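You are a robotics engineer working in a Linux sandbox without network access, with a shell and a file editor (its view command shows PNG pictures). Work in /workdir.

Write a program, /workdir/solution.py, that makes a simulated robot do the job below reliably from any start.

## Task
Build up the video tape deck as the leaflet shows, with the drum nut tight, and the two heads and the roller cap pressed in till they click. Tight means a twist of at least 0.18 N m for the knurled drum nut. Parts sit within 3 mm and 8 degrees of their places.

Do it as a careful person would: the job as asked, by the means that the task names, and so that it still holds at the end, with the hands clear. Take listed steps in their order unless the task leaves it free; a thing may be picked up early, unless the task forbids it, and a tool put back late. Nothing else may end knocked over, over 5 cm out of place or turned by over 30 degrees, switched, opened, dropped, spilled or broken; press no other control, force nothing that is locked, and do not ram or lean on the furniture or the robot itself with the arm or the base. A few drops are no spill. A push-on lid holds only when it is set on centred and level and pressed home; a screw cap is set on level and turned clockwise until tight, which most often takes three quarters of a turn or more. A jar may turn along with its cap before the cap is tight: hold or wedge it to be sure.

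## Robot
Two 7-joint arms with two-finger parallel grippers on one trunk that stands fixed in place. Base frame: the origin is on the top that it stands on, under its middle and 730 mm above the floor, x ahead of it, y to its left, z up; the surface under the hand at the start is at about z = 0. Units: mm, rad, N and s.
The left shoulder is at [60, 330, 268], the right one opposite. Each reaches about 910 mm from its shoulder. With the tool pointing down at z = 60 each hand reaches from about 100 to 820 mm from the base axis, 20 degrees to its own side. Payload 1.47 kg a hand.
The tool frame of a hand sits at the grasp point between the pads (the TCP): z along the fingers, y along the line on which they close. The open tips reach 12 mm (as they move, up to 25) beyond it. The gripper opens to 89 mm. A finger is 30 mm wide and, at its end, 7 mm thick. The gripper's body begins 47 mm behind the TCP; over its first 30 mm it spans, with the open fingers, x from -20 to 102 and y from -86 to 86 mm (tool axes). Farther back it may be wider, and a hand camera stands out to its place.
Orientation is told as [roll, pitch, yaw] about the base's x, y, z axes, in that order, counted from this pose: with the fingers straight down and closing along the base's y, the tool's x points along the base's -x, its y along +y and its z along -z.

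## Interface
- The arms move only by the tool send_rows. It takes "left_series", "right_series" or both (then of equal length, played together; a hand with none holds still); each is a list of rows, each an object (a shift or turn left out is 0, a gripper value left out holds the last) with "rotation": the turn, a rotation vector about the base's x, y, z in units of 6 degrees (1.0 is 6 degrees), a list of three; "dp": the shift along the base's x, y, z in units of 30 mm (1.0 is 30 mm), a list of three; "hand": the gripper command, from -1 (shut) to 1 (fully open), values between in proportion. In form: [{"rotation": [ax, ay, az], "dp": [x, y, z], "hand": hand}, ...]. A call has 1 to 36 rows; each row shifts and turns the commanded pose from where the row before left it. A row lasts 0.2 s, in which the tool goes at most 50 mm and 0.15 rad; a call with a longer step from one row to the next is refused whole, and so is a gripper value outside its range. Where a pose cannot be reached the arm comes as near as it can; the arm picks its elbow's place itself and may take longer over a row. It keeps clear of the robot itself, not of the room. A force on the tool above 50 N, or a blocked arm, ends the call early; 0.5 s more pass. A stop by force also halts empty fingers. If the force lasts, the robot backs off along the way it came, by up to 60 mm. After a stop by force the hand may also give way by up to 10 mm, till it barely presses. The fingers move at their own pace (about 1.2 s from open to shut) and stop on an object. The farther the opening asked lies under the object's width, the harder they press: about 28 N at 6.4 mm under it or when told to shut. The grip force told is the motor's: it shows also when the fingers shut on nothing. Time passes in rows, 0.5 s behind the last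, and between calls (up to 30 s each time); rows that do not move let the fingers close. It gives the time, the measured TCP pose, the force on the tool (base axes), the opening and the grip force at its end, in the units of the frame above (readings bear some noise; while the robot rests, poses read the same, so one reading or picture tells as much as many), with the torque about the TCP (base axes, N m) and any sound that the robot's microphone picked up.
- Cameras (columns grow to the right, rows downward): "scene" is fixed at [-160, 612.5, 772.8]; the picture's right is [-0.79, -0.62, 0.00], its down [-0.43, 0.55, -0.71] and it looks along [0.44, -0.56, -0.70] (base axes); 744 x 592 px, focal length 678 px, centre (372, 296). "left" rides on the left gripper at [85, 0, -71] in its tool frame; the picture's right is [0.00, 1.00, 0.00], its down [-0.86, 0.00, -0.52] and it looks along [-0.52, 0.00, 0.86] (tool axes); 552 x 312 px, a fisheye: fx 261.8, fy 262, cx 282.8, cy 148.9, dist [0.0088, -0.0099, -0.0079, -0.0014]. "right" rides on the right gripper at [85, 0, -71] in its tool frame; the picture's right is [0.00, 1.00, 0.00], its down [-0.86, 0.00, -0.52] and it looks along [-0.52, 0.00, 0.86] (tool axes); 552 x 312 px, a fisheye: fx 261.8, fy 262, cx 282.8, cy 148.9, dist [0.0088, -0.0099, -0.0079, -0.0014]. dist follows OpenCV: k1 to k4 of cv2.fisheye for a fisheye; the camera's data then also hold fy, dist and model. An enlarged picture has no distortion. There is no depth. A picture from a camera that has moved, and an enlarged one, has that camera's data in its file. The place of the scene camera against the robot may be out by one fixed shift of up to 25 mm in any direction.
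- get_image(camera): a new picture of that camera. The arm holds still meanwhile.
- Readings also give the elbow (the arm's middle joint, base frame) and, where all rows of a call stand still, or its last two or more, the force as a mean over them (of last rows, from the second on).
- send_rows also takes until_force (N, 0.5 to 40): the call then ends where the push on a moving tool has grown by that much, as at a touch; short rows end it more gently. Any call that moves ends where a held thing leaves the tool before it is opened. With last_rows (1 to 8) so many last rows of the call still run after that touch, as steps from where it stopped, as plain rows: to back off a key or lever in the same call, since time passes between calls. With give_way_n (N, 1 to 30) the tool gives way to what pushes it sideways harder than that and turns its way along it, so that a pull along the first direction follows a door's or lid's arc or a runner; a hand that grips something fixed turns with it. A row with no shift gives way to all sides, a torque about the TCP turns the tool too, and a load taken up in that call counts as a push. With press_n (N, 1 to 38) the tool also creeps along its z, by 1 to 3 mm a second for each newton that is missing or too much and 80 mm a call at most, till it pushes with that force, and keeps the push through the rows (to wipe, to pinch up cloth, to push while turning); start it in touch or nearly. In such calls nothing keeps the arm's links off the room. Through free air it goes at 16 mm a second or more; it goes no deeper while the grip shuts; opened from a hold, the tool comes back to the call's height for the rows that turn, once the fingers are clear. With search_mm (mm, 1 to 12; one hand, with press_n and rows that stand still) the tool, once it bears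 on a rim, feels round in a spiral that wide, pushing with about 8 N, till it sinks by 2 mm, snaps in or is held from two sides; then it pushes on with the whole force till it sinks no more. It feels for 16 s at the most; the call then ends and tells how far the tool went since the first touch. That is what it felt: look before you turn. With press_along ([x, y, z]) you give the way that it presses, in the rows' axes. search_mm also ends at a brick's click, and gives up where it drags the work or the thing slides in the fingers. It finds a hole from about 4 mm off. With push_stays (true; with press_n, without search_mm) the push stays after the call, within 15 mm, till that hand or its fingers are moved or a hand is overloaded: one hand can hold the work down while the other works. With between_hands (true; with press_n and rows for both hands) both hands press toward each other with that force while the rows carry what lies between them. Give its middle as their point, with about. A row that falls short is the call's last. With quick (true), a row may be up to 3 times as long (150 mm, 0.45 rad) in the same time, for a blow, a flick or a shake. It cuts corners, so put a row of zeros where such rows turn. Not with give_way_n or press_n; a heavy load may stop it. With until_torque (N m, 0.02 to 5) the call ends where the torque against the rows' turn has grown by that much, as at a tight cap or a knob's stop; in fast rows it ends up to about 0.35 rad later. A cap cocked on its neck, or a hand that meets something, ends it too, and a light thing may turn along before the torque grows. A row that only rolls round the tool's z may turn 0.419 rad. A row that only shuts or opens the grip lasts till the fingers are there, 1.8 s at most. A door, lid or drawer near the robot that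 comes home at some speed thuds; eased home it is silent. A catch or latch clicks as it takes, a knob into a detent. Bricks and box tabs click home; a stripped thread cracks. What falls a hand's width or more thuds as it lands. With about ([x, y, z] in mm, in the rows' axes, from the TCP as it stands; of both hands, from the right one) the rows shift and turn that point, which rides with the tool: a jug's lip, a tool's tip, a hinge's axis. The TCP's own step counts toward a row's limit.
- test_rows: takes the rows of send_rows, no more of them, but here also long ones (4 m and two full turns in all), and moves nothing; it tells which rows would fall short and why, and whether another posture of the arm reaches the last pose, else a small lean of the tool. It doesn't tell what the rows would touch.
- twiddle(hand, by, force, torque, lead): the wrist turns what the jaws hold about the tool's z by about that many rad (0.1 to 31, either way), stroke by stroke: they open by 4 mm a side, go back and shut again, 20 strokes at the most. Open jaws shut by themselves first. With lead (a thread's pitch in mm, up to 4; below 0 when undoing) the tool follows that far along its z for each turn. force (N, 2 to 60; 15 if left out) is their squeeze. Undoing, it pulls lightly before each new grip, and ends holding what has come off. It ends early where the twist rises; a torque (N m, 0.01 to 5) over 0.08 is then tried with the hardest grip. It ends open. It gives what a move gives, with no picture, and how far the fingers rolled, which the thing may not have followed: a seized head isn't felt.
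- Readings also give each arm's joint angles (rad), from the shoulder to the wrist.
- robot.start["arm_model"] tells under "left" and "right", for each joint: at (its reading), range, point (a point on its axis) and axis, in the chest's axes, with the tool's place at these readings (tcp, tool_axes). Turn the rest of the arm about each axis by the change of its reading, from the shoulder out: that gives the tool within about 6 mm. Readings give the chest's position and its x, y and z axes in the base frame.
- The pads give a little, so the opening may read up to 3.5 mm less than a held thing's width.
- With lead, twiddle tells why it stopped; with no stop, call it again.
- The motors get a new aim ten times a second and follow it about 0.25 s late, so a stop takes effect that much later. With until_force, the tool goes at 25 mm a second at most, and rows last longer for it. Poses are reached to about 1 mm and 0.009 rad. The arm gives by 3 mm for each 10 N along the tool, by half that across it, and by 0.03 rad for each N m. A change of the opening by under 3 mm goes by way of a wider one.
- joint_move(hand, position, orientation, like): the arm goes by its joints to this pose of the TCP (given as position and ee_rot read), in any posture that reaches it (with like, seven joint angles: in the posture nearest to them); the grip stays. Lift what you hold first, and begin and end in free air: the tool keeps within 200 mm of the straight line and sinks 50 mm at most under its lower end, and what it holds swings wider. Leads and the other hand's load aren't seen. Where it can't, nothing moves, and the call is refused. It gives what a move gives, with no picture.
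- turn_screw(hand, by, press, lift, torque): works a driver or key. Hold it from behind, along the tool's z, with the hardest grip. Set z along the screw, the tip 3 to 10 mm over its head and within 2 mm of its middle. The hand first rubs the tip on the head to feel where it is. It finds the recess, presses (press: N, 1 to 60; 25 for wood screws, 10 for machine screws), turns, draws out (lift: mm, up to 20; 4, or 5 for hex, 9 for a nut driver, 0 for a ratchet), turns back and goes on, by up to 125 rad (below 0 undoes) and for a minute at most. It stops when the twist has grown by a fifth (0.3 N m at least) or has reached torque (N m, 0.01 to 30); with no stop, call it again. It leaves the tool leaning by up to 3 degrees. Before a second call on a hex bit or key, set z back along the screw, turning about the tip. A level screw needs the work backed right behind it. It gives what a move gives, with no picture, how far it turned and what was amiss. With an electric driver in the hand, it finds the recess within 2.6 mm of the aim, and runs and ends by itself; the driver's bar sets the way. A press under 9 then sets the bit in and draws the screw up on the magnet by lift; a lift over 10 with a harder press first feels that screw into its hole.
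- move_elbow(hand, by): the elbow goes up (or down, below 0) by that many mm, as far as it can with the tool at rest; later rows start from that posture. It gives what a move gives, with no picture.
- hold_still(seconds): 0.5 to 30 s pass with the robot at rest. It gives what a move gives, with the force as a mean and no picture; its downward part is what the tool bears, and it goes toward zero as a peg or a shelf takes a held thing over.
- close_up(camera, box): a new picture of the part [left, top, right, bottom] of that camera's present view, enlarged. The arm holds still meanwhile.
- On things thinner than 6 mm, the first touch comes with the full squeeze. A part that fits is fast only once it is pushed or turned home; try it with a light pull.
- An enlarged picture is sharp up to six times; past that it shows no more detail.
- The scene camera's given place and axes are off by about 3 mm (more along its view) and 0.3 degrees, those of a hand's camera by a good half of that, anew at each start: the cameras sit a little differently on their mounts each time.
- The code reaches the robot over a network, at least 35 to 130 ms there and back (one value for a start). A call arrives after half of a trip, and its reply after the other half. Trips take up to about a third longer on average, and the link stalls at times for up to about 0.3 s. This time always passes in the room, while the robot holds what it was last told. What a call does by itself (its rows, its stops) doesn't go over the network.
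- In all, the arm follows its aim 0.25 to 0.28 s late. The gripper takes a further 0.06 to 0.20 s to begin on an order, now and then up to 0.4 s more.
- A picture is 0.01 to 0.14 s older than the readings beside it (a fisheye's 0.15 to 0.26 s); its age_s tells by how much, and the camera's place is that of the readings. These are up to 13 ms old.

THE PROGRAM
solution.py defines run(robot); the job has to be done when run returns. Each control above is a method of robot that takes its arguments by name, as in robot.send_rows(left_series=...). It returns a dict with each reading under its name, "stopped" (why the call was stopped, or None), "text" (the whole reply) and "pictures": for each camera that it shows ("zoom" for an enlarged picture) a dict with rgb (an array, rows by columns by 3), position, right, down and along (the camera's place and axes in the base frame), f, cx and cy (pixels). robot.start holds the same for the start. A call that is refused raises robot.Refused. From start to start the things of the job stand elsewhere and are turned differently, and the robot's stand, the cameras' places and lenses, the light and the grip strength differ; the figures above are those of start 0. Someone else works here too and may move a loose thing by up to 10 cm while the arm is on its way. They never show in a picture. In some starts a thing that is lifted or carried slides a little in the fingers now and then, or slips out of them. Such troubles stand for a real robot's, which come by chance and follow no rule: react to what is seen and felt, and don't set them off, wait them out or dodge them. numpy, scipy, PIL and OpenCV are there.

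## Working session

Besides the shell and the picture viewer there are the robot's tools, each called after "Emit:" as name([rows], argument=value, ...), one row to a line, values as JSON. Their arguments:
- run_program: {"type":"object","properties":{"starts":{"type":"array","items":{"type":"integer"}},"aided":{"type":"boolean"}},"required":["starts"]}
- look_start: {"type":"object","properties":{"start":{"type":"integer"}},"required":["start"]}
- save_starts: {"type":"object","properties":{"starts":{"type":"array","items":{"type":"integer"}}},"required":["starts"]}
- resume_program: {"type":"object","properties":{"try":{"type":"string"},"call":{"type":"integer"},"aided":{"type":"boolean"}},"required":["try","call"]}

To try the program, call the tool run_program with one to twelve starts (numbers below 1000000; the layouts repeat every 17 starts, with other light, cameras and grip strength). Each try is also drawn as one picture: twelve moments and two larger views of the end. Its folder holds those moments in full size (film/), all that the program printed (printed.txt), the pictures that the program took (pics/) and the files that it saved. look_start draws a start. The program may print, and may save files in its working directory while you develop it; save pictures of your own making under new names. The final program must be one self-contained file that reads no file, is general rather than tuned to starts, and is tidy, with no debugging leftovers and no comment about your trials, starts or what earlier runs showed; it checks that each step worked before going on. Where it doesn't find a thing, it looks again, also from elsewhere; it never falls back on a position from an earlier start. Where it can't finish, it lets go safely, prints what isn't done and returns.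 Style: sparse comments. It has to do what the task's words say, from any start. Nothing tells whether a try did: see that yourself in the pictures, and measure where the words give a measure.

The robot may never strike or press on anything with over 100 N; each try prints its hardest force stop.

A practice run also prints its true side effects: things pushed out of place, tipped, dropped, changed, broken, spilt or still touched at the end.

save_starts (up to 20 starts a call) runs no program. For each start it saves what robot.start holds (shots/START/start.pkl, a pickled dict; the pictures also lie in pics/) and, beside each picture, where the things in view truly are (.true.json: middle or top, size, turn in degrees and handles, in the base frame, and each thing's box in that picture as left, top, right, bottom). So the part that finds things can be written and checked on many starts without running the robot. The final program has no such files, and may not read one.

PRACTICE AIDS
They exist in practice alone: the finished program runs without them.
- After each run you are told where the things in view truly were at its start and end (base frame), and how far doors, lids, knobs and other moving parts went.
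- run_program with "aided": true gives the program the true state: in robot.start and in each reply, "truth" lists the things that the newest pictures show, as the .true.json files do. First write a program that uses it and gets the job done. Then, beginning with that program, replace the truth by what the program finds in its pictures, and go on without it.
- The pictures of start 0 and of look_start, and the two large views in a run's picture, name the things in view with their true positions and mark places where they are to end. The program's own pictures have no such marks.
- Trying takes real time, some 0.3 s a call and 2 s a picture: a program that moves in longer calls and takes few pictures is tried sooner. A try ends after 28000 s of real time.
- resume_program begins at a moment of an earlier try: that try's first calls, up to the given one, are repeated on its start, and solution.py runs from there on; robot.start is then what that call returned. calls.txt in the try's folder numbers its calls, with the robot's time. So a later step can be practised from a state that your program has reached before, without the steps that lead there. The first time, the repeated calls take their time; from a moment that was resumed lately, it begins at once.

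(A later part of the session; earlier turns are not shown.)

```bash
cd /workdir && cat dev/z_log.py && cat tools/lg.sh && cat src/c_model.py
```

```text
import json, sys, time as _time, traceback
np.set_printoptions(precision=2, suppress=True, linewidth=220)
_LOG = open('log.txt', 'w')
def log(*a):
    print(*a, file=_LOG, flush=True)
class Logged:
    def __init__(s, robot):
        s.r, s.start, s.Refused, s.n, s.k, s.last, s.truth = robot, robot.start, robot.Refused, 0, 0, robot.start, {}
        s.take(robot.start)
    def take(s, r):
        for name in {t['name'] for t in r.get('truth') or []}:
            new = [t for t in r['truth'] if t['name'] == name]
            old = [t for t in s.truth.get(name, []) if 'guide' in name and len(new) < 2 and np.linalg.norm(np.subtract(t['centre'], new[0]['centre'])) > 5]
            s.truth[name] = (new + old[:1])
    def __getattr__(s, name):
        def call(**k):
            s.n += 1
            brief = {a: (len(v) if 'series' in a else np.round(v, 2).tolist() if isinstance(v, (list, float)) else v) for a, v in k.items() if a not in ('like', 'orientation', 'box')}
            try: r = getattr(s.r, name)(**k)
            except s.Refused as e:
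                s.n -= 1; log('   REFUSED', name, brief, e); raise
            s.take(r)
            if name in ('close_up', 'get_image'):
                p = dict(list(r['pictures'].values())[0]); f = 'p%03d' % s.k; s.k += 1
                cv2.imwrite(f + '.png', p.pop('rgb')[:, :, ::-1], [cv2.IMWRITE_PNG_COMPRESSION, 1])
                T = {h: pose(s.last[h + '_position'], Rotation.from_euler('xyz', s.last[h + '_ee_rot']).as_matrix() @ DOWN) for h in ('left', 'right')}
                p.update(q={h: s.last[h + '_joint angles'] for h in T}, cam=k['camera'], left=T['left'], right_=T['right'], lw=s.last['left_width'], rw=s.last['right_width'], truth=r.get('truth'), call=s.n, note=getattr(s, 'note', None) if 'note' in s.__dict__ else None)
                json.dump({a: (v.tolist() if isinstance(v, np.ndarray) else v) for a, v in p.items()}, open(f + '.json', 'w'))
                log('  #%d %s %s' % (s.n, f, k['camera']))
            else:
                s.last = r; h = k.get('hand') or ('left' if 'left_series' in k else 'right' if 'right_series' in k else None)
                extra = [l for l in r['text'].split('\n') if not l.startswith(('left_', 'right_', 'time:', 'chest', 'head pan', 'hardest')) and 'joints allow' not in l and l.strip()]
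                if h: log('  #%d %.0fs %s %s -> %s F%s M%s w%.1f g%.0f %s' % (s.n, r['time'], name, ' '.join('%s=%s' % x for x in brief.items()), r[h + '_position'], r[h + '_force'], r[h + '_ft_torque'], r[h + '_width'], r[h + '_finger_force'], ' | '.join(extra)))
                elif extra: log('  #%d' % s.n, ' | '.join(extra))
            return r
        return call
TRUE_NAMES = {'sound head': 'silver sound head', 'erase head': 'red erase head', 'lower drum': 'dull lower drum', 'head drum': 'green-topped head drum', 'drum nut': 'knurled drum nut', 'pinch roller': 'rubber pinch roller', 'roller cap': 'yellow roller cap', 'guide roller': 'white guide roller', 'small gear': 'small blue gear', 'large gear': 'large white gear', 'clutch wheel': 'orange clutch wheel', 'black reel': 'black reel table', 'grey reel': 'grey reel table'}

def rel(A, B, short=False):
    D = inverse(A) @ B
    if short:
        return np.r_[(B[:3, 3] - A[:3, 3])[[0, 2]], turn_vector(B[:3, :3] @ A[:3, :3].T)[1] / DEG].round(1).tolist()
    return np.r_[D[:3, 3], turn_vector(D[:3, :3]) / DEG].round(2).tolist()
_run, _print = run, print
def print(*a, **k):
    _print(*a, **k)
    if 'file' not in k: log('PRINT', *a)
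def _trace(cls, name):
    f = getattr(cls, name)
    def g(self, *a, **k):
        log('>>', name, *[x.name for x in a if isinstance(x, Part)])
        self.robot.note = name + ' ' + ''.join(x.name for x in a if isinstance(x, Part))
        return f(self, *a, **k)
    setattr(cls, name, g)
for _n in 'survey calibrate find_deck inspect take place set_down confirm back_off screw'.split(): _trace(Job, _n)
_pin = pin_down
def pin_down(part, views, *a):
    r = _pin(part, views, *a); log('   pin', len(views), a[-1], part.middle(r[0]), 'lean %.0f share %.2f edges %.2f' % (lean(r[0]) / DEG, r[1], r[2])); return r
_plan = plan_grip
def plan_grip(cell, hand, part, errand):
    t0 = _time.process_time(); r = _plan(cell, hand, part, errand)
    log('   plan', hand.side, errand, r and ('%.1f' % r[0], 'pitch %.0f' % (r[1].hold.pitch / DEG), r[1].hold.T[:3, 3], r[1].hold.width), '%.0fs' % (_time.process_time() - t0)); return r
def run(robot):
    t0 = _time.time(); robot = Logged(robot)
    try: _run(robot)
    except Exception: print(traceback.format_exc()[-500:])
    print('%d calls %d pics %.0f s real, %.0f s sim' % (robot.n, robot.k, _time.time() - t0, robot.last['time']))
#!/bin/bash
# lg.sh run [from [to]] : compact log
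sed -n "/${2:-.}/,/${3:-@@@}/p" /workdir/runs/$1*/log.txt | grep -v "^  #[0-9]* p[0-9]" | sed 's/the force on the tool changed by as much as was asked.*got/FORCE/; s/send_rows //; s/_series//; s/np.float64//g; s/position=\[[^]]*\]//; s/\([0-9]\.[0-9][0-9]\)[0-9]\{4,\}/\1/g; s/  */ /g; s/, / /g' | cut -c1-${W:-330}
# ---------------------------------------------------------------- the deck and its parts

PLATE = 34.
POSTS = {  # x, y, radius and top of the collar, radius and top of the post
    'drum': (-22, 48, 24, 40, 4, 83), 'left guide': (-74, 22, 7, 39, 2, 60), 'right guide': (30, 14, 7, 39, 2, 60),
    'pinch': (104, 68, 8, 39, 3, 70), 'capstan': (88.4, 62, 5, 38, 1.75, 66), 'large gear': (92, 2, 6, 37, 3, 56),
    'small gear': (92, -44, 6, 37, 3, 56), 'grey reel': (-72, -58, 6, 37, 2.5, 58), 'clutch wheel': (-27, -58, 6, 37, 3, 54),
    'black reel': (18, -58, 6, 37, 2.5, 58)}
SOCKETS = {'erase': (-108.3, 62, 7.2, 9.2), 'sound': (50, 74, 13.2, 9.2)}
SOCKET_TOP = 43.5


def deck_shape(with_plate):
    rounds = [(x, y, r, PLATE, top, 'brass') for x, y, r, top, _, _ in POSTS.values()]
    rounds += [(x, y, r, foot, top - 1.5, 'steel') for x, y, _, foot, r, top in POSTS.values()]
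    blocks = [((-126.2, -30.3, PLATE + .3), (-103.9, 14, PLATE + 1.1), 'green')]
    blocks += [((-130.7, -95.7, PLATE - .8), (130.7, 95.7, PLATE), 'plate')] * with_plate
    for x, y, a, b in SOCKETS.values():
        for s in (-1, 1):
            x0, x1 = sorted((x + s * a, x + s * (a + 2.5)))
            y0, y1 = sorted((y + s * b, y + s * (b + 2.5)))
            blocks += [((x0, y - b - 2.5, PLATE), (x1, y + b + 2.5, SOCKET_TOP), 'black'),
                       ((x - a - 2.5, y0, PLATE), (x + a + 2.5, y1, SOCKET_TOP), 'black')]
    return Shape(rounds, blocks, gap=3)


def turned(body, tops=(), ends=()):
    """A round part: stacked (radius, z0, z1, colour), rings (radius, z, colour) on top faces and on both ends."""
    height = max(b[2] for b in body)
    rings = list(tops) + [(r, z, colour) for r, colour in ends for z in (0, height)]
    painted = [(r, z, z + .01 * (k + 1), colour) if z else (r, -.01 * (k + 1), 0, colour)
               for k, (r, z, colour) in enumerate(rings)]
    return Shape([(0, 0, *b) for b in list(body) + painted], gap=.9 + body[0][0] / 25)


def head(half, colour, bevel, face, marks):
    """A block with the same marks (half width, z0, z1) on both faces across the axis face."""
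    blocks = [((-half[0], -half[1], 0), (*half, 30), colour)]
    for wide, z0, z1 in marks:
        for side in (-1, 1):
            low, high = np.array([-wide, -wide, z0]), np.array([wide, wide, z1])
            low[face], high[face] = side * half[face] + np.array([-.02, .02])
            blocks.append((low, high, 'mark'))
    return Shape(blocks=blocks, gap=1.3, bevel=bevel)


class Part:
    """A part: its shape, where it is gripped (half widths, heights), and its seat and entry height on the deck."""

    def __init__(self, name, shape, half, zone, seat, entry, clicks=False, two_ended=False, screws=False):
        self.name, self.shape, self.half, self.zone = name, shape, np.ones(2) * half, zone
        self.seat, self.entry = pose(seat), entry - seat[2]
        self.clicks, self.two_ended, self.screws = clicks, two_ended, screws
        self.round = len(shape.rounds) > 0
        self.height = shape.points[:, 2].max()
        self.radius = np.hypot(*shape.points[:, :2].T).max()
        self.bulk = np.hypot(self.radius, self.height / 2)
        self.flip = pose((0, 0, self.height), rot_y(np.pi))
        self.spins = np.array([pose(R=rot_z(a * DEG)) for a in range(0, 360, 15 if self.round else 180)])
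        self.T, self.fitted, self.handled, self.not_at = None, False, False, []

    def middle(self, T=None):
        return apply(self.T if T is None else T, [0, 0, self.height / 2])

    def resting(self, point, R):
        """The pose, turned by R, with the middle over point and the lowest edge at its height."""
        return pose([*(point - R[:, 2] * self.height / 2)[:2], point[2] - (self.shape.points @ R[2]).min()], R)


def parts_in_order():
    """The parts in the order of the leaflet's steps."""
    def on(post, above=0):
        x, y, _, collar, _, top = POSTS[post]
        return (x, y, collar + above), top

    def into(socket):
        return (*SOCKETS[socket][:2], PLATE), SOCKET_TOP

    def wheel(name, disc, hub, rings, hole):
        shape = turned([(disc[0], 0, *disc[1:]), (hub[0], disc[1], *hub[1:])], [(r, disc[1], c) for r, c in rings], [(hole, 'hole')])
        return Part(name, shape, hub[0], (11, hub[1]), *on(name))

    sound = head((13, 9), 'mirror', 1.8, 1, [(2., 13.2, 15.6), (2., 25.2, 27.6)])
    erase = head((7, 9), 'red', 1.3, 0, [(3., 13, 27.4)])
    lower = turned([(28.9, 0, 18, 'steel')], [(20, 18, 'amber'), (8.9, 18, 'steel')], [(4.4, 'hole')])
    upper = turned([(28.9, 0, 16, 'mirror')], [(24, 16, 'green'), (11, 16, 'mirror')], [(4.5, 'hole')])
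    nut = turned([(7.5, 0, 4, 'brass'), (13.2, 4, 14, 'brass')], [], [(4.5, 'hole')])
    pinch = turned([(10.8, 0, 22, 'black')], [], [(5.4, 'brass'), (3.5, 'hole')])
    cap = turned([(8, 0, 10.6, 'yellow'), (6.7, 10.6, 12, 'yellow')])
    guide = turned([(7.4, 0, 2.3, 'brass'), (6.5, 2.3, 22.7, 'ivory'), (7.4, 22.7, 25, 'brass')], [], [(3.3, 'hole')])
    return [
        Part('sound head', sound, (13, 9), (14, 30), *into('sound'), clicks=True),
        Part('erase head', erase, (7, 9), (14, 30), *into('erase'), clicks=True),
        Part('lower drum', lower, 29, (4, 18), *on('drum')),
        Part('head drum', upper, 29, (4, 16), *on('drum', 18)),
        Part('drum nut', nut, 13, (4, 14), *on('drum', 34), screws=True),
        Part('pinch roller', pinch, 11, (6, 22), *on('pinch'), two_ended=True),
        Part('roller cap', cap, 8, (3, 11), *on('pinch', 22), clicks=True),
        Part('guide roller', guide, 7.5, (8, 25), *on('left guide'), two_ended=True),
        Part('guide roller', guide, 7.5, (8, 25), *on('right guide'), two_ended=True),
        wheel('small gear', (16.7, 8, 'blue'), (7.9, 20, 'blue'), [(11, 'blue')], 3.3),
        wheel('large gear', (27.5, 8, 'ivory'), (7.9, 20, 'ivory'), [(22.2, 'ivory')], 3.3),
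        wheel('clutch wheel', (19.3, 8.8, 'black'), (7.7, 20, 'orange'), [(15, 'orange')], 3.3),
        wheel('black reel', (24.9, 8.3, 'black'), (8.3, 26, 'black'), [(19.9, 'steel'), (14, 'black')], 2.8),
        wheel('grey reel', (24.9, 8.3, 'grey'), (8.3, 26, 'grey'), [(19.9, 'steel'), (14, 'grey')], 2.8)]


DECK, FITTINGS = deck_shape(True), deck_shape(False)
```

```bash
cd /workdir && cat src/a_head.py src/b_shape.py
```

```text
"""Builds up the video tape deck as its leaflet shows. Lengths in mm, angles in rad."""
import cv2
import numpy as np
from scipy import ndimage
from scipy.optimize import linear_sum_assignment
from scipy.spatial.transform import Rotation

UP = np.array([0., 0., 1.])
DOWN = np.diag([-1., 1., -1.])
DEG = np.pi / 180


class Trouble(Exception):
    """A step did not work out."""


def unit(v):
    v = np.asarray(v, float)
    return v / (np.linalg.norm(v, axis=-1, keepdims=True) + 1e-12)


def wrap(a):
    return (a + np.pi) % (2 * np.pi) - np.pi


def rot_y(a):
    c, s, o = np.cos(a), np.sin(a), np.zeros_like(a, float)
    return np.stack([c, o, s, o, o + 1, o, -s, o, c], -1).reshape(np.shape(a) + (3, 3))


def rot_z(a):
    c, s, o = np.cos(a), np.sin(a), np.zeros_like(a, float)
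    return np.stack([c, -s, o, s, c, o, o, o, o + 1], -1).reshape(np.shape(a) + (3, 3))


def turn(vector):
    return Rotation.from_rotvec(vector).as_matrix()


def turn_vector(R):
    return Rotation.from_matrix(R).as_rotvec()


def align(a, b):
    """The least turn that takes direction a to direction b."""
    axis = np.cross(a, b)
    if np.linalg.norm(axis) < 1e-6:
        axis = np.cross(a, [.6, .8, .01]) * 1e-9
    return turn(axis / np.linalg.norm(axis) * np.arctan2(np.linalg.norm(axis), np.dot(a, b)))


def pose(p=(0, 0, 0), R=np.eye(3)):
    T = np.eye(4)
    T[:3, :3], T[:3, 3] = R, p
    return T


def inverse(T):
    return pose(-T[:3, :3].T @ T[:3, 3], T[:3, :3].T)


def apply(T, points):
    return np.asarray(points, float) @ T[:3, :3].T + T[:3, 3]


def shifted(T, by):
    return pose(T[:3, 3] + by, T[:3, :3])


def heading(T):
    return np.arctan2(T[1, 0], T[0, 0])


def lean(T):
    return np.arccos(np.clip(T[2, 2], -1, 1))


# ---------------------------------------------------------------- shapes and pictures

CAMERA_ON_TOOL = pose([85, 0, -71], np.array([[0, -.856, -.517], [1, 0, 0], [0, -.517, .856]]))
COLOURS = {  # log ratios to the mat: warmth, spread; greenness, its rise with warmth, spread; brightness, spread
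    'mat': (0, .05, 0, .04, .02, -.15, .45), 'wood': (.76, .055, .06, .14, .02, 0, .45),
    'plate': (.57, .06, .1, .41, .014, .3, .35), 'brass': (1.2, .2, .26, .28, .028, 0, .6),
    'yellow': (1.62, .2, .5, .45, .022, 0, .35), 'amber': (1.65, .25, .07, .05, .035, -.1, .45),
    'orange': (1.48, .28, -.17, .08, .03, -.25, .45), 'red': (1.05, .24, -.32, -.23, .06, -.2, .6),
    'green': (.18, .1, .46, -1.5, .13, -.2, .5), 'blue': (-.52, .17, -.05, -.11, .03, -.35, .4),
    'black': (.38, .08, .01, .04, .03, -.95, .28), 'grey': (.31, .045, .02, .17, .018, .05, .32),
    'ivory': (.45, .08, .05, .14, .018, .3, .36), 'steel': (.36, .05, .02, .18, .02, .35, .35),
    'mirror': (.38, .07, .02, .1, .02, .25, .5)}
SHINY = 'plate', 'brass', 'amber', 'steel', 'mirror'


def tip_reach(width):
    """How far the fingertips reach beyond the TCP at this opening."""
    return np.interp(width, [0, 20, 40, 60, 75, 89], [25, 25, 23.5, 20.5, 17, 12])


def circle(radius, count):
    a = (np.arange(count) + .5) * 2 * np.pi / count
    return radius * np.stack([np.cos(a), np.sin(a), 0 * a], 1)


class Shape:
    """A thing made of upright cylinders (x, y, r, z0, z1, colour), blocks (low, high, colour) and drawn lines."""

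    def __init__(self, rounds=(), blocks=(), gap=1.5, bevel=0.):
        self.rounds = np.array([r[:5] for r in rounds], float).reshape(-1, 5)
        self.blocks = np.array([b[:2] for b in blocks], float).reshape(-1, 2, 3)
        self.colours = np.array([r[5] for r in rounds] + [b[2] for b in blocks])
        self.gap, self.bevel = gap, bevel
        edges = []
        for x, y, r, z0, z1 in self.rounds:
            ring = circle(1, max(12, int(2 * np.pi * r / gap)))
            for z in (z0, z1) if z1 - z0 > .9 else (z1 if z1 > 0 else z0,):
                edges.append((ring * r + [x, y, z], np.cross(UP, ring), 0 * ring))
        for low, high in self.blocks:
            solid = (high - low).min() > .9
            for k in np.flatnonzero(high - low > .9):
                along, count = np.eye(3)[k], int((high - low)[k] / gap) + 1
                for corner in np.array([c for c in np.ndindex(2, 2, 2) if not c[k] and not (c * (high - low < .9)).any()]):
                    steps = np.linspace(.5 + solid * bevel, (high - low)[k] - .5 - solid * bevel, count)[:, None]
                    outward = solid * (2 * corner - 1) * (1 - along)
                    edges.append((np.where(corner, high, low) + steps * along, along + 0 * steps, outward + 0 * steps))
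        self.points, self.tangents, self.outward = (np.vstack(e) for e in zip(*edges))

    def cast(self, eye, rays):
        """For each ray from eye: the multiple of it at which it meets the shape, and which piece it meets."""
        rays = np.where(abs(rays) < 1e-9, 1e-9, rays)[:, None]
        x, y, r, z0, z1 = self.rounds.T
        a = rays[..., 0] ** 2 + rays[..., 1] ** 2
        b = (rays[..., 0] * (x - eye[0]) + rays[..., 1] * (y - eye[1])) / a
        square = b * b - ((x - eye[0]) ** 2 + (y - eye[1]) ** 2 - r * r) / a
        root = np.where(square > 0, np.sqrt(abs(square)), -1)
        t0, t1 = (z0 - eye[2]) / rays[..., 2], (z1 - eye[2]) / rays[..., 2]
        s0, s1 = (self.blocks[:, 0] - eye) / rays, (self.blocks[:, 1] - eye) / rays
        enter = np.c_[np.maximum(b - root, np.minimum(t0, t1)), np.minimum(s0, s1).max(-1)]
        leave = np.c_[np.minimum(b + root, np.maximum(t0, t1)), np.maximum(s0, s1).min(-1)]
        enter[(leave < enter) | (enter < 0)] = np.inf
        return enter.min(1), enter.argmin(1)

    def hides(self, eye, points):
        rays = points - eye
        return self.cast(eye, rays)[0] < 1 - .35 / np.linalg.norm(rays, axis=1)

    def edges(self, eye):
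        """Points and directions of the edges and outlines that show from eye."""
        points, tangents = [self.points], [self.tangents]
        for x, y, r, z0, z1 in self.rounds:
            away = np.hypot(eye[0] - x, eye[1] - y)
            count = int((z1 - z0) * away / np.hypot(away, eye[2] - z0) / self.gap + .3)
            if away > r and count:
                for a in np.arctan2(eye[1] - y, eye[0] - x) + np.array([-1, 1]) * np.arccos(r / away):
                    z = z0 + (z1 - z0) * (np.arange(count) + .5) / count
                    points.append(np.c_[0 * z + x + (r + .01) * np.cos(a), 0 * z + y + (r + .01) * np.sin(a), z])
                    tangents.append(np.tile(UP, (count, 1)))
        points, tangents = np.vstack(points), np.vstack(tangents)
        aside = np.cross(tangents, unit(points - eye))
        shown = ~self.hides(eye, points) & (np.linalg.norm(aside, axis=1) > .3)
        if self.bevel:
            facing = (unit(aside) * self.outward).sum(1, keepdims=True)
            crest = np.where(abs(facing) > 1, unit(aside) * np.sign(facing), unit(self.outward))
            points = points + self.bevel * (crest - self.outward)
        return points[shown], tangents[shown]


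def finger_shape(width):
    tip, half = tip_reach(width), width / 2
    blocks = []
    for s in (-1, 1):
        for inner, outer, wide, z0, z1 in ((-.5, 9, 16.5, tip - 12, tip + 1.5), (-.5, 16, 17, tip - 62, tip - 8)):
            y0, y1 = sorted((s * (half + inner), s * (half + outer)))
            blocks.append(((-wide, y0, z0), (wide, y1, z1), 'black'))
    return Shape(blocks=blocks + [((-24, -half - 45, -110), (24, half + 45, tip - 50), 'black')], gap=1e3)


def behind_balls(eye, points, centres, radii):
    rays, centres = points - eye, centres - eye
    length = np.linalg.norm(rays, axis=1, keepdims=True)
    along = np.clip(rays @ centres.T / length, 0, length)
    return ((centres ** 2).sum(1) - 2 * along * (rays @ centres.T / length) + along ** 2 < radii ** 2).any(1)


class View:
    """An enlarged picture of a hand's camera."""

    def __init__(self, picture, tool, width, mount, arms, mat):
        self.rgb = np.asarray(picture['rgb'])
        self.f, self.centre = picture['f'], np.array([picture['cx'], picture['cy']]) - .5
        self.tool, self.T = tool, tool @ CAMERA_ON_TOOL @ mount
        self.covers, self.arms = [(finger_shape(width), tool)], arms
        self.tone = cv2.GaussianBlur(np.log(self.rgb.astype(np.float32) + 25), (0, 0), .9)
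        self.mat, self.maps = mat, {}

    @property
    def eye(self):
        return self.T[:3, 3]

    def project(self, points):
        v = (points - self.eye) @ self.T[:3, :3]
        return self.centre + self.f * v[..., :2] / np.maximum(v[..., 2:], 1e-3)

    def rays(self, pixels):
        v = (pixels - self.centre) / self.f
        return np.concatenate([v, np.ones_like(v[..., :1])], -1) @ self.T[:3, :3].T

    def on_level(self, pixels, z):
        rays = self.rays(np.asarray(pixels, float))
        return self.eye + rays * (z - self.eye[2]) / np.minimum(rays[..., 2:], -1e-3)

    def pixel_size(self, point):
        return max((point - self.eye) @ self.T[:3, 2], 1) / self.f

    def shows(self, points, border=3):
        pixels = self.project(points)
        shown = ((pixels > border) & (pixels < np.array(self.rgb.shape[1::-1]) - 1 - border)).all(-1)
        shown[shown] = ~behind_balls(self.eye, points[shown], *self.arms)
        for shape, T in self.covers:
            back = inverse(T)
            shown[shown] = ~shape.hides(apply(back, self.eye), apply(back, points[shown]))
        return shown

    def clear(self):
        """1 where the table shows, 0 behind the robot and at the picture's border."""
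        if 'clear' not in self.maps:
            high, wide = self.rgb.shape[:2]
            shown = self.shows(self.on_level(np.dstack(np.mgrid[1.5:high:4, 1.5:wide:4][::-1]), 10))
            self.maps['clear'] = cv2.resize(shown.astype(np.float32), (wide, high))
        return self.maps['clear']

    def likeness(self, colour):
        """How well each pixel answers to a named colour, from 0 to 1."""
        if colour not in self.maps:
            smooth = cv2.GaussianBlur(self.rgb.astype(np.float32), (0, 0), .8)
            r, g, b = cv2.split(np.log((smooth + 8) / np.float32(self.mat + 8)))
            warm, warm_by, green, rise, green_by, bright, bright_by = COLOURS[colour]
            away = (((r - b - warm) / warm_by) ** 2 + ((g - (r + b) / 2 - green - rise * (r - b - warm)) / green_by) ** 2
                    + (((r + g + b) / 3 - bright) / bright_by) ** 2)
            glare = np.clip((smooth[..., 0] - 215) / 40, 0, .8) * (colour in SHINY)
            self.maps[colour] = np.maximum(1 / (1 + (away / 8) ** 3), glare)
        return self.maps[colour]

    def ground(self):
        return np.maximum(self.likeness('mat'), self.likeness('wood'))

    def odds(self, colour):
        """From -1 to 1: how much each pixel speaks for a thing of this colour rather than the ground."""
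        if ('odds', colour) not in self.maps:
            odds = (1.3 * self.likeness(colour) - .3) * (1 - self.ground()) - self.ground()
            self.maps['odds', colour] = np.maximum(odds, -.1 if colour in ('steel', 'mirror') else -1) * self.clear()
        return self.maps['odds', colour]

    def grain(self):
        """Strength and doubled angle of the edges at a scale of about a millimetre."""
        if 'grain' not in self.maps:
            scale = max(.6 / self.pixel_size(self.on_level(np.array(self.rgb.shape[1::-1]) / 2, 0)), .7)
            smooth = cv2.GaussianBlur(self.tone, (0, 0), scale) * scale
            x, y = np.gradient(smooth, axis=(1, 0))
            weight = self.clear() / ((x * x + y * y).sum(2) + .004)
            self.maps['grain'] = np.dstack([(x * x - y * y).sum(2) * weight, 2 * (x * y).sum(2) * weight])
        return self.maps['grain']

    def edges(self, shape, T):
        """The shape's edge points and their directions, in its own axes, that this picture shows."""
        points, tangents = shape.edges(apply(inverse(T), self.eye))
        shown = self.shows(apply(T, points))
        return points[shown], tangents[shown]

    def profiles(self, points, tangents, steps):
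        """Each edge's normal in the picture, and the contrast found at these steps (pixels) along it."""
        pixels = self.project(points)
        along = unit(self.project(points + .1 * tangents) - pixels)
        normals = along[:, ::-1] * [1, -1]
        at = pixels[:, None] + steps[:, None] * normals[:, None]
        across = sample(self.tone, at + normals[:, None]) - sample(self.tone, at - normals[:, None])
        beside = sample(self.tone, at + along[:, None]) - sample(self.tone, at - along[:, None])
        return normals, np.maximum(np.sqrt((across ** 2).mean(-1)) - 1.2 * np.sqrt((beside ** 2).mean(-1)), 0)

    def nearest_edges(self, points, tangents, reach):
        """Normals, offsets (pixels) and weights of the picture's edges that best answer to these."""
        step = max(.5, reach / 10)
        steps = np.arange(-int(2 * reach / step) - 2, int(2 * reach / step) + 3) * step
        normals, contrast = self.profiles(points, tangents, steps)
        before, here, after = contrast[:, :-2], contrast[:, 1:-1], contrast[:, 2:]
        offsets = steps[1:-1] + step * .5 * (after - before) / np.maximum(2 * here - before - after, 1e-6)
        worth = (here >= before) & (here > after)
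        worth = worth * here ** 2 / (here ** 2 + .07 ** 2) * np.exp(-.5 * np.minimum((offsets / reach) ** 2, 50))
        best = np.arange(len(points)), worth.argmax(1)
        return normals, np.where(worth[best] > 0, offsets[best], 0), worth[best]

    def pull(self, points, normals):
        """How each point's offset along its normal changes as the point shifts."""
        v = (points - self.eye) @ self.T[:3, :3]
        return np.c_[normals, -(normals * v[:, :2]).sum(1) / v[:, 2]] * (self.f / v[:, 2:]) @ self.T[:3, :3].T


def sample(image, pixels):
    grid = np.ascontiguousarray(pixels, np.float32)
    return cv2.remap(image, grid, None, cv2.INTER_LINEAR, borderMode=cv2.BORDER_REPLICATE)


def nudge(T, step):
    return pose(T[:3, 3] + step[:3], turn(step[3:6]) @ T[:3, :3])


def edge_equations(shape, T, view, edges, reach):
    """Weighted rows that tie a small motion of the shape to the edges in the picture."""
    points, tangents = apply(T, edges[0]), edges[1] @ T[:3, :3].T
    size = view.pixel_size(T[:3, 3])
    normals, offsets, worth = view.nearest_edges(points, tangents, max(reach / size, 1.))
    pull = view.pull(points, normals)
    weights = np.sqrt(worth) * size / np.hypot(.6 * reach + .3, 2 * size)
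    return np.c_[pull, np.cross(points - T[:3, 3], pull)] * weights[:, None], offsets * weights, points


def fit(shape, T, views, slack, reaches=(2.5, 2, 1.5, 1.1, .8, .6, .45, .3, .3), axes=np.eye(3)):
    """The pose near T at which the shape's edges lie on those in the views; slack holds it to T along axes."""
    start, both = T, np.kron(np.eye(2), axes.T) / np.array(slack, float)[:, None]
    for count, reach in enumerate(reaches):
        if count % 3 == 0:
            edges = [view.edges(shape, T) for view in views]
        rows, sides = [both], [both @ np.r_[start[:3, 3] - T[:3, 3], turn_vector(start[:3, :3] @ T[:3, :3].T)]]
        for view, shown in zip(views, edges):
            if len(shown[0]):
                a, b, _ = edge_equations(shape, T, view, shown, reach)
                rows.append(a)
                sides.append(b)
        a = np.vstack(rows)
        T = nudge(T, np.linalg.solve(a.T @ a, a.T @ np.concatenate(sides)))
    return T


def edge_support(shape, T, view):
    """The share of the shape's edges that the picture bears out, and how many it could show."""
    points, tangents = view.edges(shape, T)
    if len(points) < 8:
        return 0., len(points)
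    reach = max(.4 / view.pixel_size(T[:3, 3]), 1.)
    return view.nearest_edges(apply(T, points), tangents @ T[:3, :3].T, reach)[2].mean(), len(points)
```

```bash
cd /workdir && cat src/d_arm.py src/e_hand.py
```

```text
# ---------------------------------------------------------------- the arms' geometry

UPPER, FORE, WRIST = np.array([52.5, 0, 293]), np.array([-77.5, 0, 342.5]), np.array([-76, 0, 246.8])
FLIP = np.diag([-1., -1., 1.])
LINKS = [  # link, two ends and radius of each capsule of the right arm; the left is its mirror image
    (0, (0, 0, -220), (0, 0, -100), 52), (0, (0, -20, -50), (0, -25, 0), 50), (0, (0, 10, 0), (0, 40, 0), 52),
    (1, (0, 85, 0), (0, 85, 100), 50), (1, (0, 40, 120), (0, 0, 135), 50),
    (2, (0, 0, 180), (30, 0, 260), 48), (2, (52, 20, 293), (52, -45, 293), 48),
    (3, (0, -87, 0), (-70, -85, 60), 48), (3, (-77, -40, 70), (-77, 0, 75), 48), (3, (-77, 0, 110), (-77, 0, 185), 47),
    (4, (0, -25, -130), (0, -62, -85), 34), (4, (0, -62, -55), (0, -55, 0), 39),
    (5, (0, -20, 0), (0, 18, 0), 42), (5, (-35, 10, -12), (-76, 0, -36), 41), (5, (-76, 0, 0), (-76, 0, 70), 40)]


def balls_along(a, b, radius, gap):
    a, b = np.array(a, float), np.array(b, float)
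    centres = np.linspace(a, b, int(np.ceil(np.linalg.norm(b - a) / gap)) + 1)
    return np.c_[centres, np.full(len(centres), radius)]


def hand_balls(width):
    """Balls (x, y, z, radius in tool axes) that cover the hand at this opening."""
    tip, half = tip_reach(width), width / 2
    balls = [balls_along((0, 0, -165), (0, 0, -140), 41, 25), balls_along((0, -16, -115), (0, 16, -115), 35, 32),
             balls_along((0, -24, -88), (0, 24, -88), 30, 24), balls_along((0, -30, -66), (0, 30, -66), 24, 20),
             balls_along((70, 0, -88), (40, 0, -120), 13, 16), [[87, 0, -72, 25]]]
    for s in (-1, 1):
        balls.append(balls_along((-12, s * (half + 3.5), tip - 3), (12, s * (half + 3.5), tip - 3), 4, 6))
        for z in (14, 26, 38):
            balls.append(balls_along((-9, s * (half + 7), tip - z), (9, s * (half + 7), tip - z), 7.5, 9))
        balls.append(balls_along((0, s * (half + 10), tip - 55), (0, s * (half + 25), tip - 77), 19, 28))
        balls.append([[0, s * (half + 13), tip - 92, 17]])
    return np.vstack(balls)


class Solids:
    """Boxes and upright cylinders that the arms have to keep clear of."""

    def __init__(self):
        self.boxes, self.cylinders = [], []

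    def add_box(self, low, high, T=np.eye(4)):
        low, high = np.array(low, float), np.array(high, float)
        self.boxes.append((inverse(T @ pose((low + high) / 2)), (high - low) / 2))

    def add_cylinder(self, x, y, radius, top):
        self.cylinders.append((x, y, radius, top))

    def add_shape(self, shape, T):
        for x, y, r, z0, z1 in shape.rounds[shape.rounds[:, 4] - shape.rounds[:, 3] > 1]:
            if lean(T) < .03:
                top = apply(T, [x, y, z1])
                self.add_cylinder(top[0], top[1], r, top[2])
            else:
                self.add_box((x - r, y - r, z0), (x + r, y + r, z1), T)
        for low, high in shape.blocks[np.ptp(shape.blocks, axis=1).min(1) > .5]:
            self.add_box(low, high, T)

    def distance(self, points):
        flat = points.reshape(-1, 3)
        best = np.full(len(flat), 200.)
        low = np.flatnonzero(flat[:, 2] < 180)
        near = flat[low]
        for T, half in self.boxes:
            among = slice(None) if half.max() > 160 or half[2] > 30 else low
            d = abs(apply(T, flat[among])) - half
            outside = np.maximum(d, 0)
            inside = np.minimum(np.maximum(np.maximum(d[:, 0], d[:, 1]), d[:, 2]), 0)
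            best[among] = np.minimum(best[among], np.sqrt(np.einsum('ij,ij->i', outside, outside)) + inside)
        for x, y, radius, top in self.cylinders:
            a, b = np.hypot(near[:, 0] - x, near[:, 1] - y) - radius, near[:, 2] - top
            best[low] = np.minimum(best[low], np.where((a > 0) & (b > 0), np.hypot(a, b), np.maximum(a, b)))
        return best.reshape(points.shape[:-1])

    def hides(self, eye, points):
        return (self.distance(points + np.linspace(0, .7, 12)[:, None, None] * (eye - points)) < 0).any(0)


class Arm:
    """Kinematics and shape of one arm."""

    def __init__(self, side, start):
        model = start['arm_model'][side]
        self.side = side
        self.shoulder = np.array(model['point'][0]) + start['chest position']
        self.mirror = round(model['axis'][0][2])
        self.sign = np.array([self.mirror, 1.] * 4)[:7]
        self.low, self.high = np.array(model['range']).T
        self.links = [np.vstack([balls_along(a, b, r, 42) for k, a, b, r in LINKS if k == link])
                      * [1, self.mirror, 1, 1] for link in range(6)]

    def frames(self, q):
        q = np.atleast_2d(q) * self.sign
        R = [rot_z(q[:, 0])]
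        for j in range(1, 7):
            R.append(R[-1] @ (rot_y if j % 2 else rot_z)(q[:, j]))
        R[6] = R[6] @ FLIP
        shoulder = np.tile(self.shoulder, (len(q), 1))
        elbow = shoulder + R[2] @ UPPER
        wrist = elbow + R[3] @ FORE
        return R, [shoulder, shoulder, shoulder, elbow, wrist, wrist, wrist + R[5] @ WRIST]

    def tool(self, q):
        R, t = self.frames(q)
        return pose(t[6][0], R[6][0])

    def postures(self, poses, steps=72):
        """All postures that reach these tool poses, sampled over the last joint, and which pose each is for."""
        poses = np.asarray(poses)
        index = np.repeat(np.arange(len(poses)), steps)
        q7 = np.tile(np.linspace(-2.85, 2.85, steps), len(poses))
        R6 = (poses[:, :3, :3] @ FLIP)[index] @ rot_z(-q7)
        d = poses[index, :3, 3] - R6 @ WRIST - self.shoulder
        a, b = np.linalg.norm(UPPER), np.linalg.norm(FORE)
        bend = ((d * d).sum(1) - a * a - b * b) / (2 * a * b)
        q4 = np.arctan2(UPPER[0], UPPER[2]) - np.arctan2(FORE[0], FORE[2]) + np.arccos(bend.clip(-1, 1))
        v4, v6 = rot_y(-q4) @ UPPER + FORE, np.einsum('nji,nj->ni', R6, d)
        k = v4[:, 2] / np.hypot(v6[:, 0], v6[:, 2])
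        ok = (abs(bend) < .99) & (abs(k) < 1)
        index, q4, q7, R6, v4, v6, k = (v[ok] for v in (index, q4, q7, R6, v4, v6, k))
        found, owner = [], []
        for s6 in (1, -1):
            q6 = wrap(s6 * np.arccos(k) - np.arctan2(v6[:, 0], v6[:, 2]))
            u = np.einsum('nij,nj->ni', rot_y(q6), v6)
            q5 = wrap(np.arctan2(0, v4[:, 0]) - np.arctan2(u[:, 1], u[:, 0]))
            M = R6 @ rot_y(-q6) @ rot_z(-q5) @ rot_y(-q4)
            for s in (1, -1):
                q = np.stack([np.arctan2(s * M[:, 1, 2], s * M[:, 0, 2]), s * np.arccos(M[:, 2, 2].clip(-1, 1)),
                              np.arctan2(s * M[:, 2, 1], -s * M[:, 2, 0]), q4, q5, q6, q7], 1) * self.sign
                keep = self.room_to_limits(q) > .12
                found.append(q[keep])
                owner.append(index[keep])
        return np.concatenate(found), np.concatenate(owner)

    def room_to_limits(self, q):
        return np.minimum(q - self.low, self.high - q).min(-1)

    def strain(self, q):
        """A cost that grows near the joints' limits and near postures in which the arm steers badly."""
        room = self.room_to_limits(q)
        stiff = np.maximum(.35 - abs(q[..., 1]), 0) + np.maximum(.35 - abs(np.sin(q[..., 5])), 0)
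        return np.where(room > .1, 5 * np.maximum(.45 - room, 0) + 2 * stiff + 3 * np.maximum(q[..., 3] - 2.5, 0), np.inf)

    def follow(self, q, goals, steps=8):
        """The postures along straight tool moves from q to goals, as the robot's least-motion rule gives them."""
        q, goals = np.array(q, ndmin=2), np.array(goals, ndmin=3)
        R, t = self.frames(q)
        p0, R0 = t[6], R[6]
        twist = turn_vector(goals[:, :3, :3] @ R0.transpose(0, 2, 1))
        trail = []
        for share in np.r_[1:steps + 1, steps] / steps:
            aim = turn(twist * share) @ R0
            error = np.c_[(p0 + (goals[:, :3, 3] - p0) * share - t[6]) / 1000, turn_vector(aim @ R[6].transpose(0, 2, 1))]
            axes = np.stack([R[j][:, :, 1 if j % 2 else 2] * self.sign[j] for j in range(7)], 1)
            J = np.concatenate([np.cross(axes, t[6][:, None] - np.stack(t, 1)) / 1000, axes], 2)
            q = q + (J @ np.linalg.solve(J.transpose(0, 2, 1) @ J + 1e-5 * np.eye(6), error[..., None]))[..., 0]
            R, t = self.frames(q)
            trail.append(q)
        return np.stack(trail, 1), np.linalg.norm(t[6] - goals[:, :3, 3], axis=1)

    def balls(self, q, hand):
        """Centres (posture, ball, 3), radii and link numbers of the balls that cover arm and hand."""
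        R, t = self.frames(q)
        shapes = self.links + [hand]
        centres = [s[:, :3] @ R[j].transpose(0, 2, 1) + t[j][:, None] for j, s in enumerate(shapes)]
        return (np.concatenate(centres, 1), np.concatenate([s[:, 3] for s in shapes]),
                np.repeat(np.arange(7), [len(s) for s in shapes]))


def ball_gap(a, ra, b, rb):
    """Least gap, for each posture, between two sets of balls."""
    square = (a * a).sum(-1)[..., :, None] + (b * b).sum(-1)[..., None, :] - 2 * a @ np.swapaxes(b, -1, -2)
    return (np.sqrt(np.maximum(square, 0)) - ra[:, None] - rb).min((-1, -2))


class Space:
    """Where one arm, with its hand and load, may go among the solids and the other arm."""

    def __init__(self, arm, hand, solids, other):
        self.arm, self.hand, self.solids, self.other = arm, hand, solids, other

    def clearance(self, q):
        shape = np.shape(q)[:-1]
        q = np.reshape(q, (-1, 7))
        if not len(q):
            return np.zeros(shape)
        c, r, link = self.arm.balls(q, self.hand)
        moving = link > 0
        gap = (self.solids.distance(c[:, moving]) - r[moving] - np.where(link[moving] < 6, 6, 0)).min(1)
        bulky = (r > 12) | (np.arange(len(r)) % 4 == 0)
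        gap = np.minimum(gap, ball_gap(c[:, moving & bulky], r[moving & bulky], *self.other) - 25)
        for first, second, slack in ((link < 2, link > 3, 8), (link < 4, link == 6, 8), (link < 1, link == 3, 0),
                                     (link == 4, (link == 6) & (r < 35), 0)):
            gap = np.minimum(gap, ball_gap(c[:, first], r[first], c[:, second & bulky], r[second & bulky]) - slack)
        return gap.reshape(shape)

    def passable(self, a, b, margin):
        """Whether the straight joint move from a to b is clear."""
        q = np.linspace(a, b, int(abs(b - a).max() / .05) + 3)
        if len(q) > 12 and self.clearance(q[3:-3:5]).min() < min(margin, 0):
            return False
        gap = self.clearance(q)
        way = np.linspace(0, abs(b - a).max(), len(q))
        needed = np.minimum(margin, np.minimum(gap[0] - 2 + 20 * way, gap[-1] - 2 + 20 * way[::-1]))
        return bool((gap >= needed).all())

    def route(self, start, goal, rounds, seed=0, margin=15):
        """Postures after start, joined by clear joint moves, that end at goal; none if no way is found."""
        if self.passable(start, goal, margin):
            return self.legs(start, goal)
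        rng = np.random.default_rng(seed)
        trees = [[[start]], [[goal]]]
        for attempt in range(rounds):
            mine, theirs = trees[attempt % 2], trees[1 - attempt % 2]
            aim = start + (goal - start) * rng.random() + rng.normal(size=7) * min(.2 + attempt / 200, 1.2)
            branch = min(mine, key=lambda path: np.linalg.norm(path[-1] - aim))
            step = aim - branch[-1]
            q = np.clip(branch[-1] + step * min(1, 1.2 / np.linalg.norm(step)), self.arm.low + .2, self.arm.high - .2)
            if self.clearance(q) < margin or not self.passable(branch[-1], q, margin):
                continue
            mine.append(branch + [q])
            for far in sorted(theirs, key=lambda path: np.linalg.norm(path[-1] - q))[:3]:
                if self.passable(q, far[-1], margin):
                    path = mine[-1] + far[::-1]
                    return self.shorten(path[::-1] if attempt % 2 else path, margin)
        return []

    def shorten(self, path, margin):
        kept, i = [], 0
        while i < len(path) - 1:
            j = next(j for j in range(len(path) - 1, i, -1) if j == i + 1 or self.passable(path[i], path[j], margin))
            kept += self.legs(path[i], path[j])
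            i = j
        return kept

    def legs(self, a, b):
        """The joint move from a to b, cut into pieces on which the tool keeps near a straight line."""
        tcp = self.arm.frames(np.linspace(a, b, 17))[1][6]
        share = ((tcp - tcp[0]) @ unit(tcp[-1] - tcp[0])).clip(0, np.linalg.norm(tcp[-1] - tcp[0]))
        astray = np.linalg.norm(tcp - tcp[0] - share[:, None] * unit(tcp[-1] - tcp[0]), axis=1)
        if astray.max() < 130 and tcp[:, 2].min() > min(tcp[0, 2], tcp[-1, 2]) - 30:
            return [b]
        return self.legs(a, (a + b) / 2) + self.legs((a + b) / 2, b)


# ---------------------------------------------------------------- moving a hand

SAFE_HEIGHT = 92.


def viewer(target, distance, azimuth, elevation):
    """The tool pose from which the camera sees target, along this direction, a little above its own axis."""
    flat = np.array([np.cos(azimuth), np.sin(azimuth), 0])
    ahead = flat * np.cos(elevation) - UP * np.sin(elevation)
    right = np.cross(flat, UP)
    R = np.c_[right, np.cross(ahead, right), ahead] @ turn([-8 * DEG, 0, 0])
    return pose(target - distance * ahead, R) @ inverse(CAMERA_ON_TOOL)


class Hand:
    """One arm with its gripper and camera."""

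    def __init__(self, cell, side):
        self.cell, self.side = cell, side
        self.arm = Arm(side, cell.reading)
        self.lens = cell.reading['pictures'][side]
        self.mount, self.calibrated, self.mat = np.eye(4), False, None
        self.part, self.held, self.hold = None, None, None
        self.other, self.parked = None, False
        self.aim = self.tool

    def read(self, name):
        return np.array(self.cell.reading[f'{self.side}_{name}'], float)

    @property
    def q(self):
        return self.read('joint angles')

    @property
    def width(self):
        return float(self.read('width'))

    @property
    def tool(self):
        return pose(self.read('position'), Rotation.from_euler('xyz', self.read('ee_rot')).as_matrix() @ DOWN)

    def balls(self):
        load = [np.r_[self.part.middle(self.held), self.part.bulk]] if self.part else []
        return np.vstack([hand_balls(self.width), *load])

    def space(self, solids, balls):
        centres, radii, _ = self.other.arm.balls(self.other.q, self.other.balls())
        return Space(self.arm, balls, solids, (centres[0][radii > 12], radii[radii > 12]))

    def send(self, rows, goal=None, **options):
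        """Sends rows that lead to goal. The arm stops a little off its aim each time, so the aim is kept track of."""
        reply = self.cell.command('send_rows', **{self.side + '_series': rows}, **options)
        goal, tool = self.aim if goal is None else goal, self.tool
        miss = tool[:3, 3] - goal[:3, 3]
        if reply['stopped'] or 'press_n' in options:
            way = UP if 'press_n' in options else unit(goal[:3, 3] - self.aim[:3, 3])
            goal = shifted(goal, way * (miss @ way))
            miss = tool[:3, 3] - goal[:3, 3]
        turned_off = np.linalg.norm(turn_vector(goal[:3, :3].T @ tool[:3, :3])) > .012
        self.aim = tool if turned_off or np.linalg.norm(miss) > 2.5 else shifted(goal, miss / 6)
        return reply

    def grip(self, width):
        return self.send([{'hand': float(np.clip(width / 44.5 - 1, -1, 1))}, {}])

    def press(self, force, rows=6):
        """Presses straight down, and tells whether something clicked."""
        reply = self.send([{}] * rows, press_n=force, press_along=[0, 0, -1])
        return any(word in str(reply.get('heard')) for word in ('snap', 'click'))

    def glide(self, goal, step=20., sweep=.08, **options):
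        """Moves the tool straight to goal, step mm and sweep rad to a row, and tells why it stopped short, if it did."""
        while True:
            shift, twist = goal[:3, 3] - self.aim[:3, 3], turn_vector(goal[:3, :3] @ self.aim[:3, :3].T)
            count = int(max(np.linalg.norm(shift) / step, np.linalg.norm(twist) / sweep)) + 1
            row = {'dp': (shift / count / 30).tolist(), 'rotation': (twist / count / (6 * DEG)).tolist()}
            share, before = min(36 / count, 1), self.tool
            stopped = self.send([row] * min(count, 36), nudge(self.aim, np.r_[shift, twist] * share), **options)['stopped']
            if stopped or count <= 36 or np.allclose(before, self.tool, atol=.3):
                return stopped

    def creep(self, goal):
        """Moves to goal near things, and gives up at a touch."""
        if self.glide(goal, 5, .04, until_force=5):
            raise Trouble('the hand met something')

    def rise(self):
        """Lifts the hand straight up into free air."""
        goal = raised(self.aim, self.balls())
        if goal[2, 3] > self.aim[2, 3] + 3 and self.glide(goal, 5, until_force=12):
            raise Trouble('the hand was stopped as it rose')

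    def settle(self, goal, within=.5):
        """Brings the tool to goal, trying until it has come to rest close to it."""
        for attempt in range(10):
            if self.glide(goal, 8):
                raise Trouble('the hand was stopped on its way')
            miss = self.tool[:3, 3] - goal[:3, 3]
            if np.linalg.norm(miss * [1, 1, .4]) < within + .04 * attempt:
                return
        if np.linalg.norm(miss) > 2.5:
            raise Trouble('the hand does not get to its place')

    def options(self, paths, costs, solids, balls):
        """(cost, path number, posture at its first pose) for straight paths that the arm can follow, best first."""
        order, found = np.argsort(costs)[:min(np.isfinite(costs).sum(), 160)], []
        for first in range(0, len(order), 32):
            if not found or found[0][0] > costs[order[first]] + 2:
                found += self.options_among(order[first:first + 32], paths, costs, solids, balls)
                found.sort(key=lambda option: option[0])
        return found

    def options_among(self, chosen, paths, costs, solids, balls):
        q, index = self.arm.postures(paths[chosen, -1], 40)
        index = chosen[index]
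        cost = costs[index] + .25 * np.linalg.norm(q - self.q, axis=1) + self.arm.strain(q)
        keep = np.argsort(cost)[:900]
        space = self.space(solids, balls)
        gap = space.clearance(q[keep])
        order = np.argsort(cost[keep] + crowding(gap))[:min(60, (gap > 3).sum())]
        q, index, gap = q[keep][order], index[keep][order], gap[order]
        strain = self.arm.strain(q)
        for leg in range(paths.shape[1] - 2, -1, -1):
            if len(q):
                trail, miss = self.arm.follow(q, paths[index, leg], 5)
                gap = np.where(miss < .5, np.minimum(gap, space.clearance(trail[:, :5]).min(1)), -1)
                strain = np.maximum(strain, self.arm.strain(trail).max(1))
                q = trail[:, -1]
        cost = costs[index] + .25 * np.linalg.norm(q - self.q, axis=1) + strain + crowding(gap)
        return [(cost[k], index[k], q[k]) for k in np.flatnonzero(np.isfinite(cost))]

    def travel(self, options):
        """Takes the arm through free air to the best of the options that it can get to; gives its path number."""
        space = self.space(self.cell.room.solids(SAFE_HEIGHT), self.balls())
        options = [o for o in options if space.clearance(o[2]) > 1]
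        near = [(o, 0) for o in options[:12] if o[0] < options[0][0] + 1]
        for seed, ((_, index, goal), rounds) in enumerate(near + [(o, 400) for o in options[:3] + options[3::6]]):
            path = space.route(self.q, goal, rounds, seed)
            self.parked = False
            if path and all(self.swing(q) for q in path):
                return index
        raise Trouble(f'the {self.side} arm finds no free way')

    def swing(self, q):
        T = self.arm.tool(q)
        try:
            reply = self.cell.command('joint_move', hand=self.side, position=T[:3, 3].tolist(), like=q.tolist(),
                                      orientation=Rotation.from_matrix(T[:3, :3] @ DOWN).as_euler('xyz').tolist())
        except self.cell.robot.Refused:
            return False
        self.aim = pose(self.tool[:3, 3], T[:3, :3])
        if reply['stopped']:
            self.aim = self.tool
            raise Trouble('the arm was stopped on its way')
        return abs(self.q - q).max() < .3

    def free_options(self, poses, costs=None):
        solids, balls, poses = self.cell.room.solids(SAFE_HEIGHT), self.balls(), np.array(poses)
        costs = np.zeros(len(poses)) if costs is None else np.array(costs, float)
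        return self.options(poses[:, None], costs + crowding(hand_gap(solids, balls, poses)), solids, balls)

    def look(self, target, size):
        """An enlarged picture, about size mm across, around target."""
        self.cell.rest()
        v = apply(inverse(self.tool @ CAMERA_ON_TOOL), target)
        lens, aside = self.lens, np.hypot(v[0], v[1]) + 1e-9
        frame = np.array(np.shape(lens['rgb'])[1::-1], float)
        half = np.clip(np.arctan2(size / 2, np.linalg.norm(v)) * lens['f'], 30, frame[1] / 2)
        middle = np.array([lens['cx'], lens['cy']]) + lens['f'] * np.arctan2(aside, v[2]) * v[:2] / aside
        middle = np.clip(middle, half, frame - half)
        reply = self.cell.robot.close_up(camera=self.side, box=np.r_[middle - half, middle + half].tolist())
        return View(reply['pictures']['zoom'], self.tool, self.width, self.mount, self.links(self.q), self.mat)

    def links(self, q):
        """Centres and radii of the balls that cover this arm, at q, and the other arm with its hand."""
        centres, radii, link = self.arm.balls(q, self.balls())
        theirs, their_radii, _ = self.other.arm.balls(self.other.q, self.other.balls())
        return np.vstack([centres[0][link < 6], theirs[0]]), np.r_[radii[link < 6], their_radii]

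    def view_options(self, target, size, choices, solids):
        """Options for seeing target from these (distance, azimuth, elevation, cost), with the arms out of the way."""
        poses = np.array([viewer(target, *choice[:3]) for choice in choices])
        eyes = (poses @ CAMERA_ON_TOOL)[:, :3, 3]
        rays = target + unit(eyes - target)[:, None] * np.arange(25, 200, 8)[:, None]
        costs = np.array([choice[3] for choice in choices]) + np.maximum(15 - solids.distance(rays).min(1), 0) / 4
        field = np.vstack([target + circle(size * share, count) for share, count in ((.1, 3), (.3, 8), (.5, 12))])
        options = [(cost + 12 * behind_balls(eyes[k], field, *self.links(q)).mean(), k, q)
                   for cost, k, q in self.free_options(poses, costs)]
        return sorted(options, key=lambda option: option[0])


def raised(T, balls):
    """T, lifted if need be until the balls are in free air."""
    return shifted(T, UP * max(SAFE_HEIGHT + 12 - (apply(T, balls[:, :3])[:, 2] - balls[:, 3]).min(), 0))


def hand_gap(solids, balls, poses):
    """The least gap between the solids and the balls of a hand at each of these poses."""
    centres = balls[:, :3] @ poses[:, :3, :3].transpose(0, 2, 1) + poses[:, None, :3, 3]
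    return (solids.distance(centres) - balls[:, 3]).min(1)


def crowding(gap):
    return np.where(gap > 3, np.maximum(35 - gap, 0) ** 2 / 400, np.inf)
```

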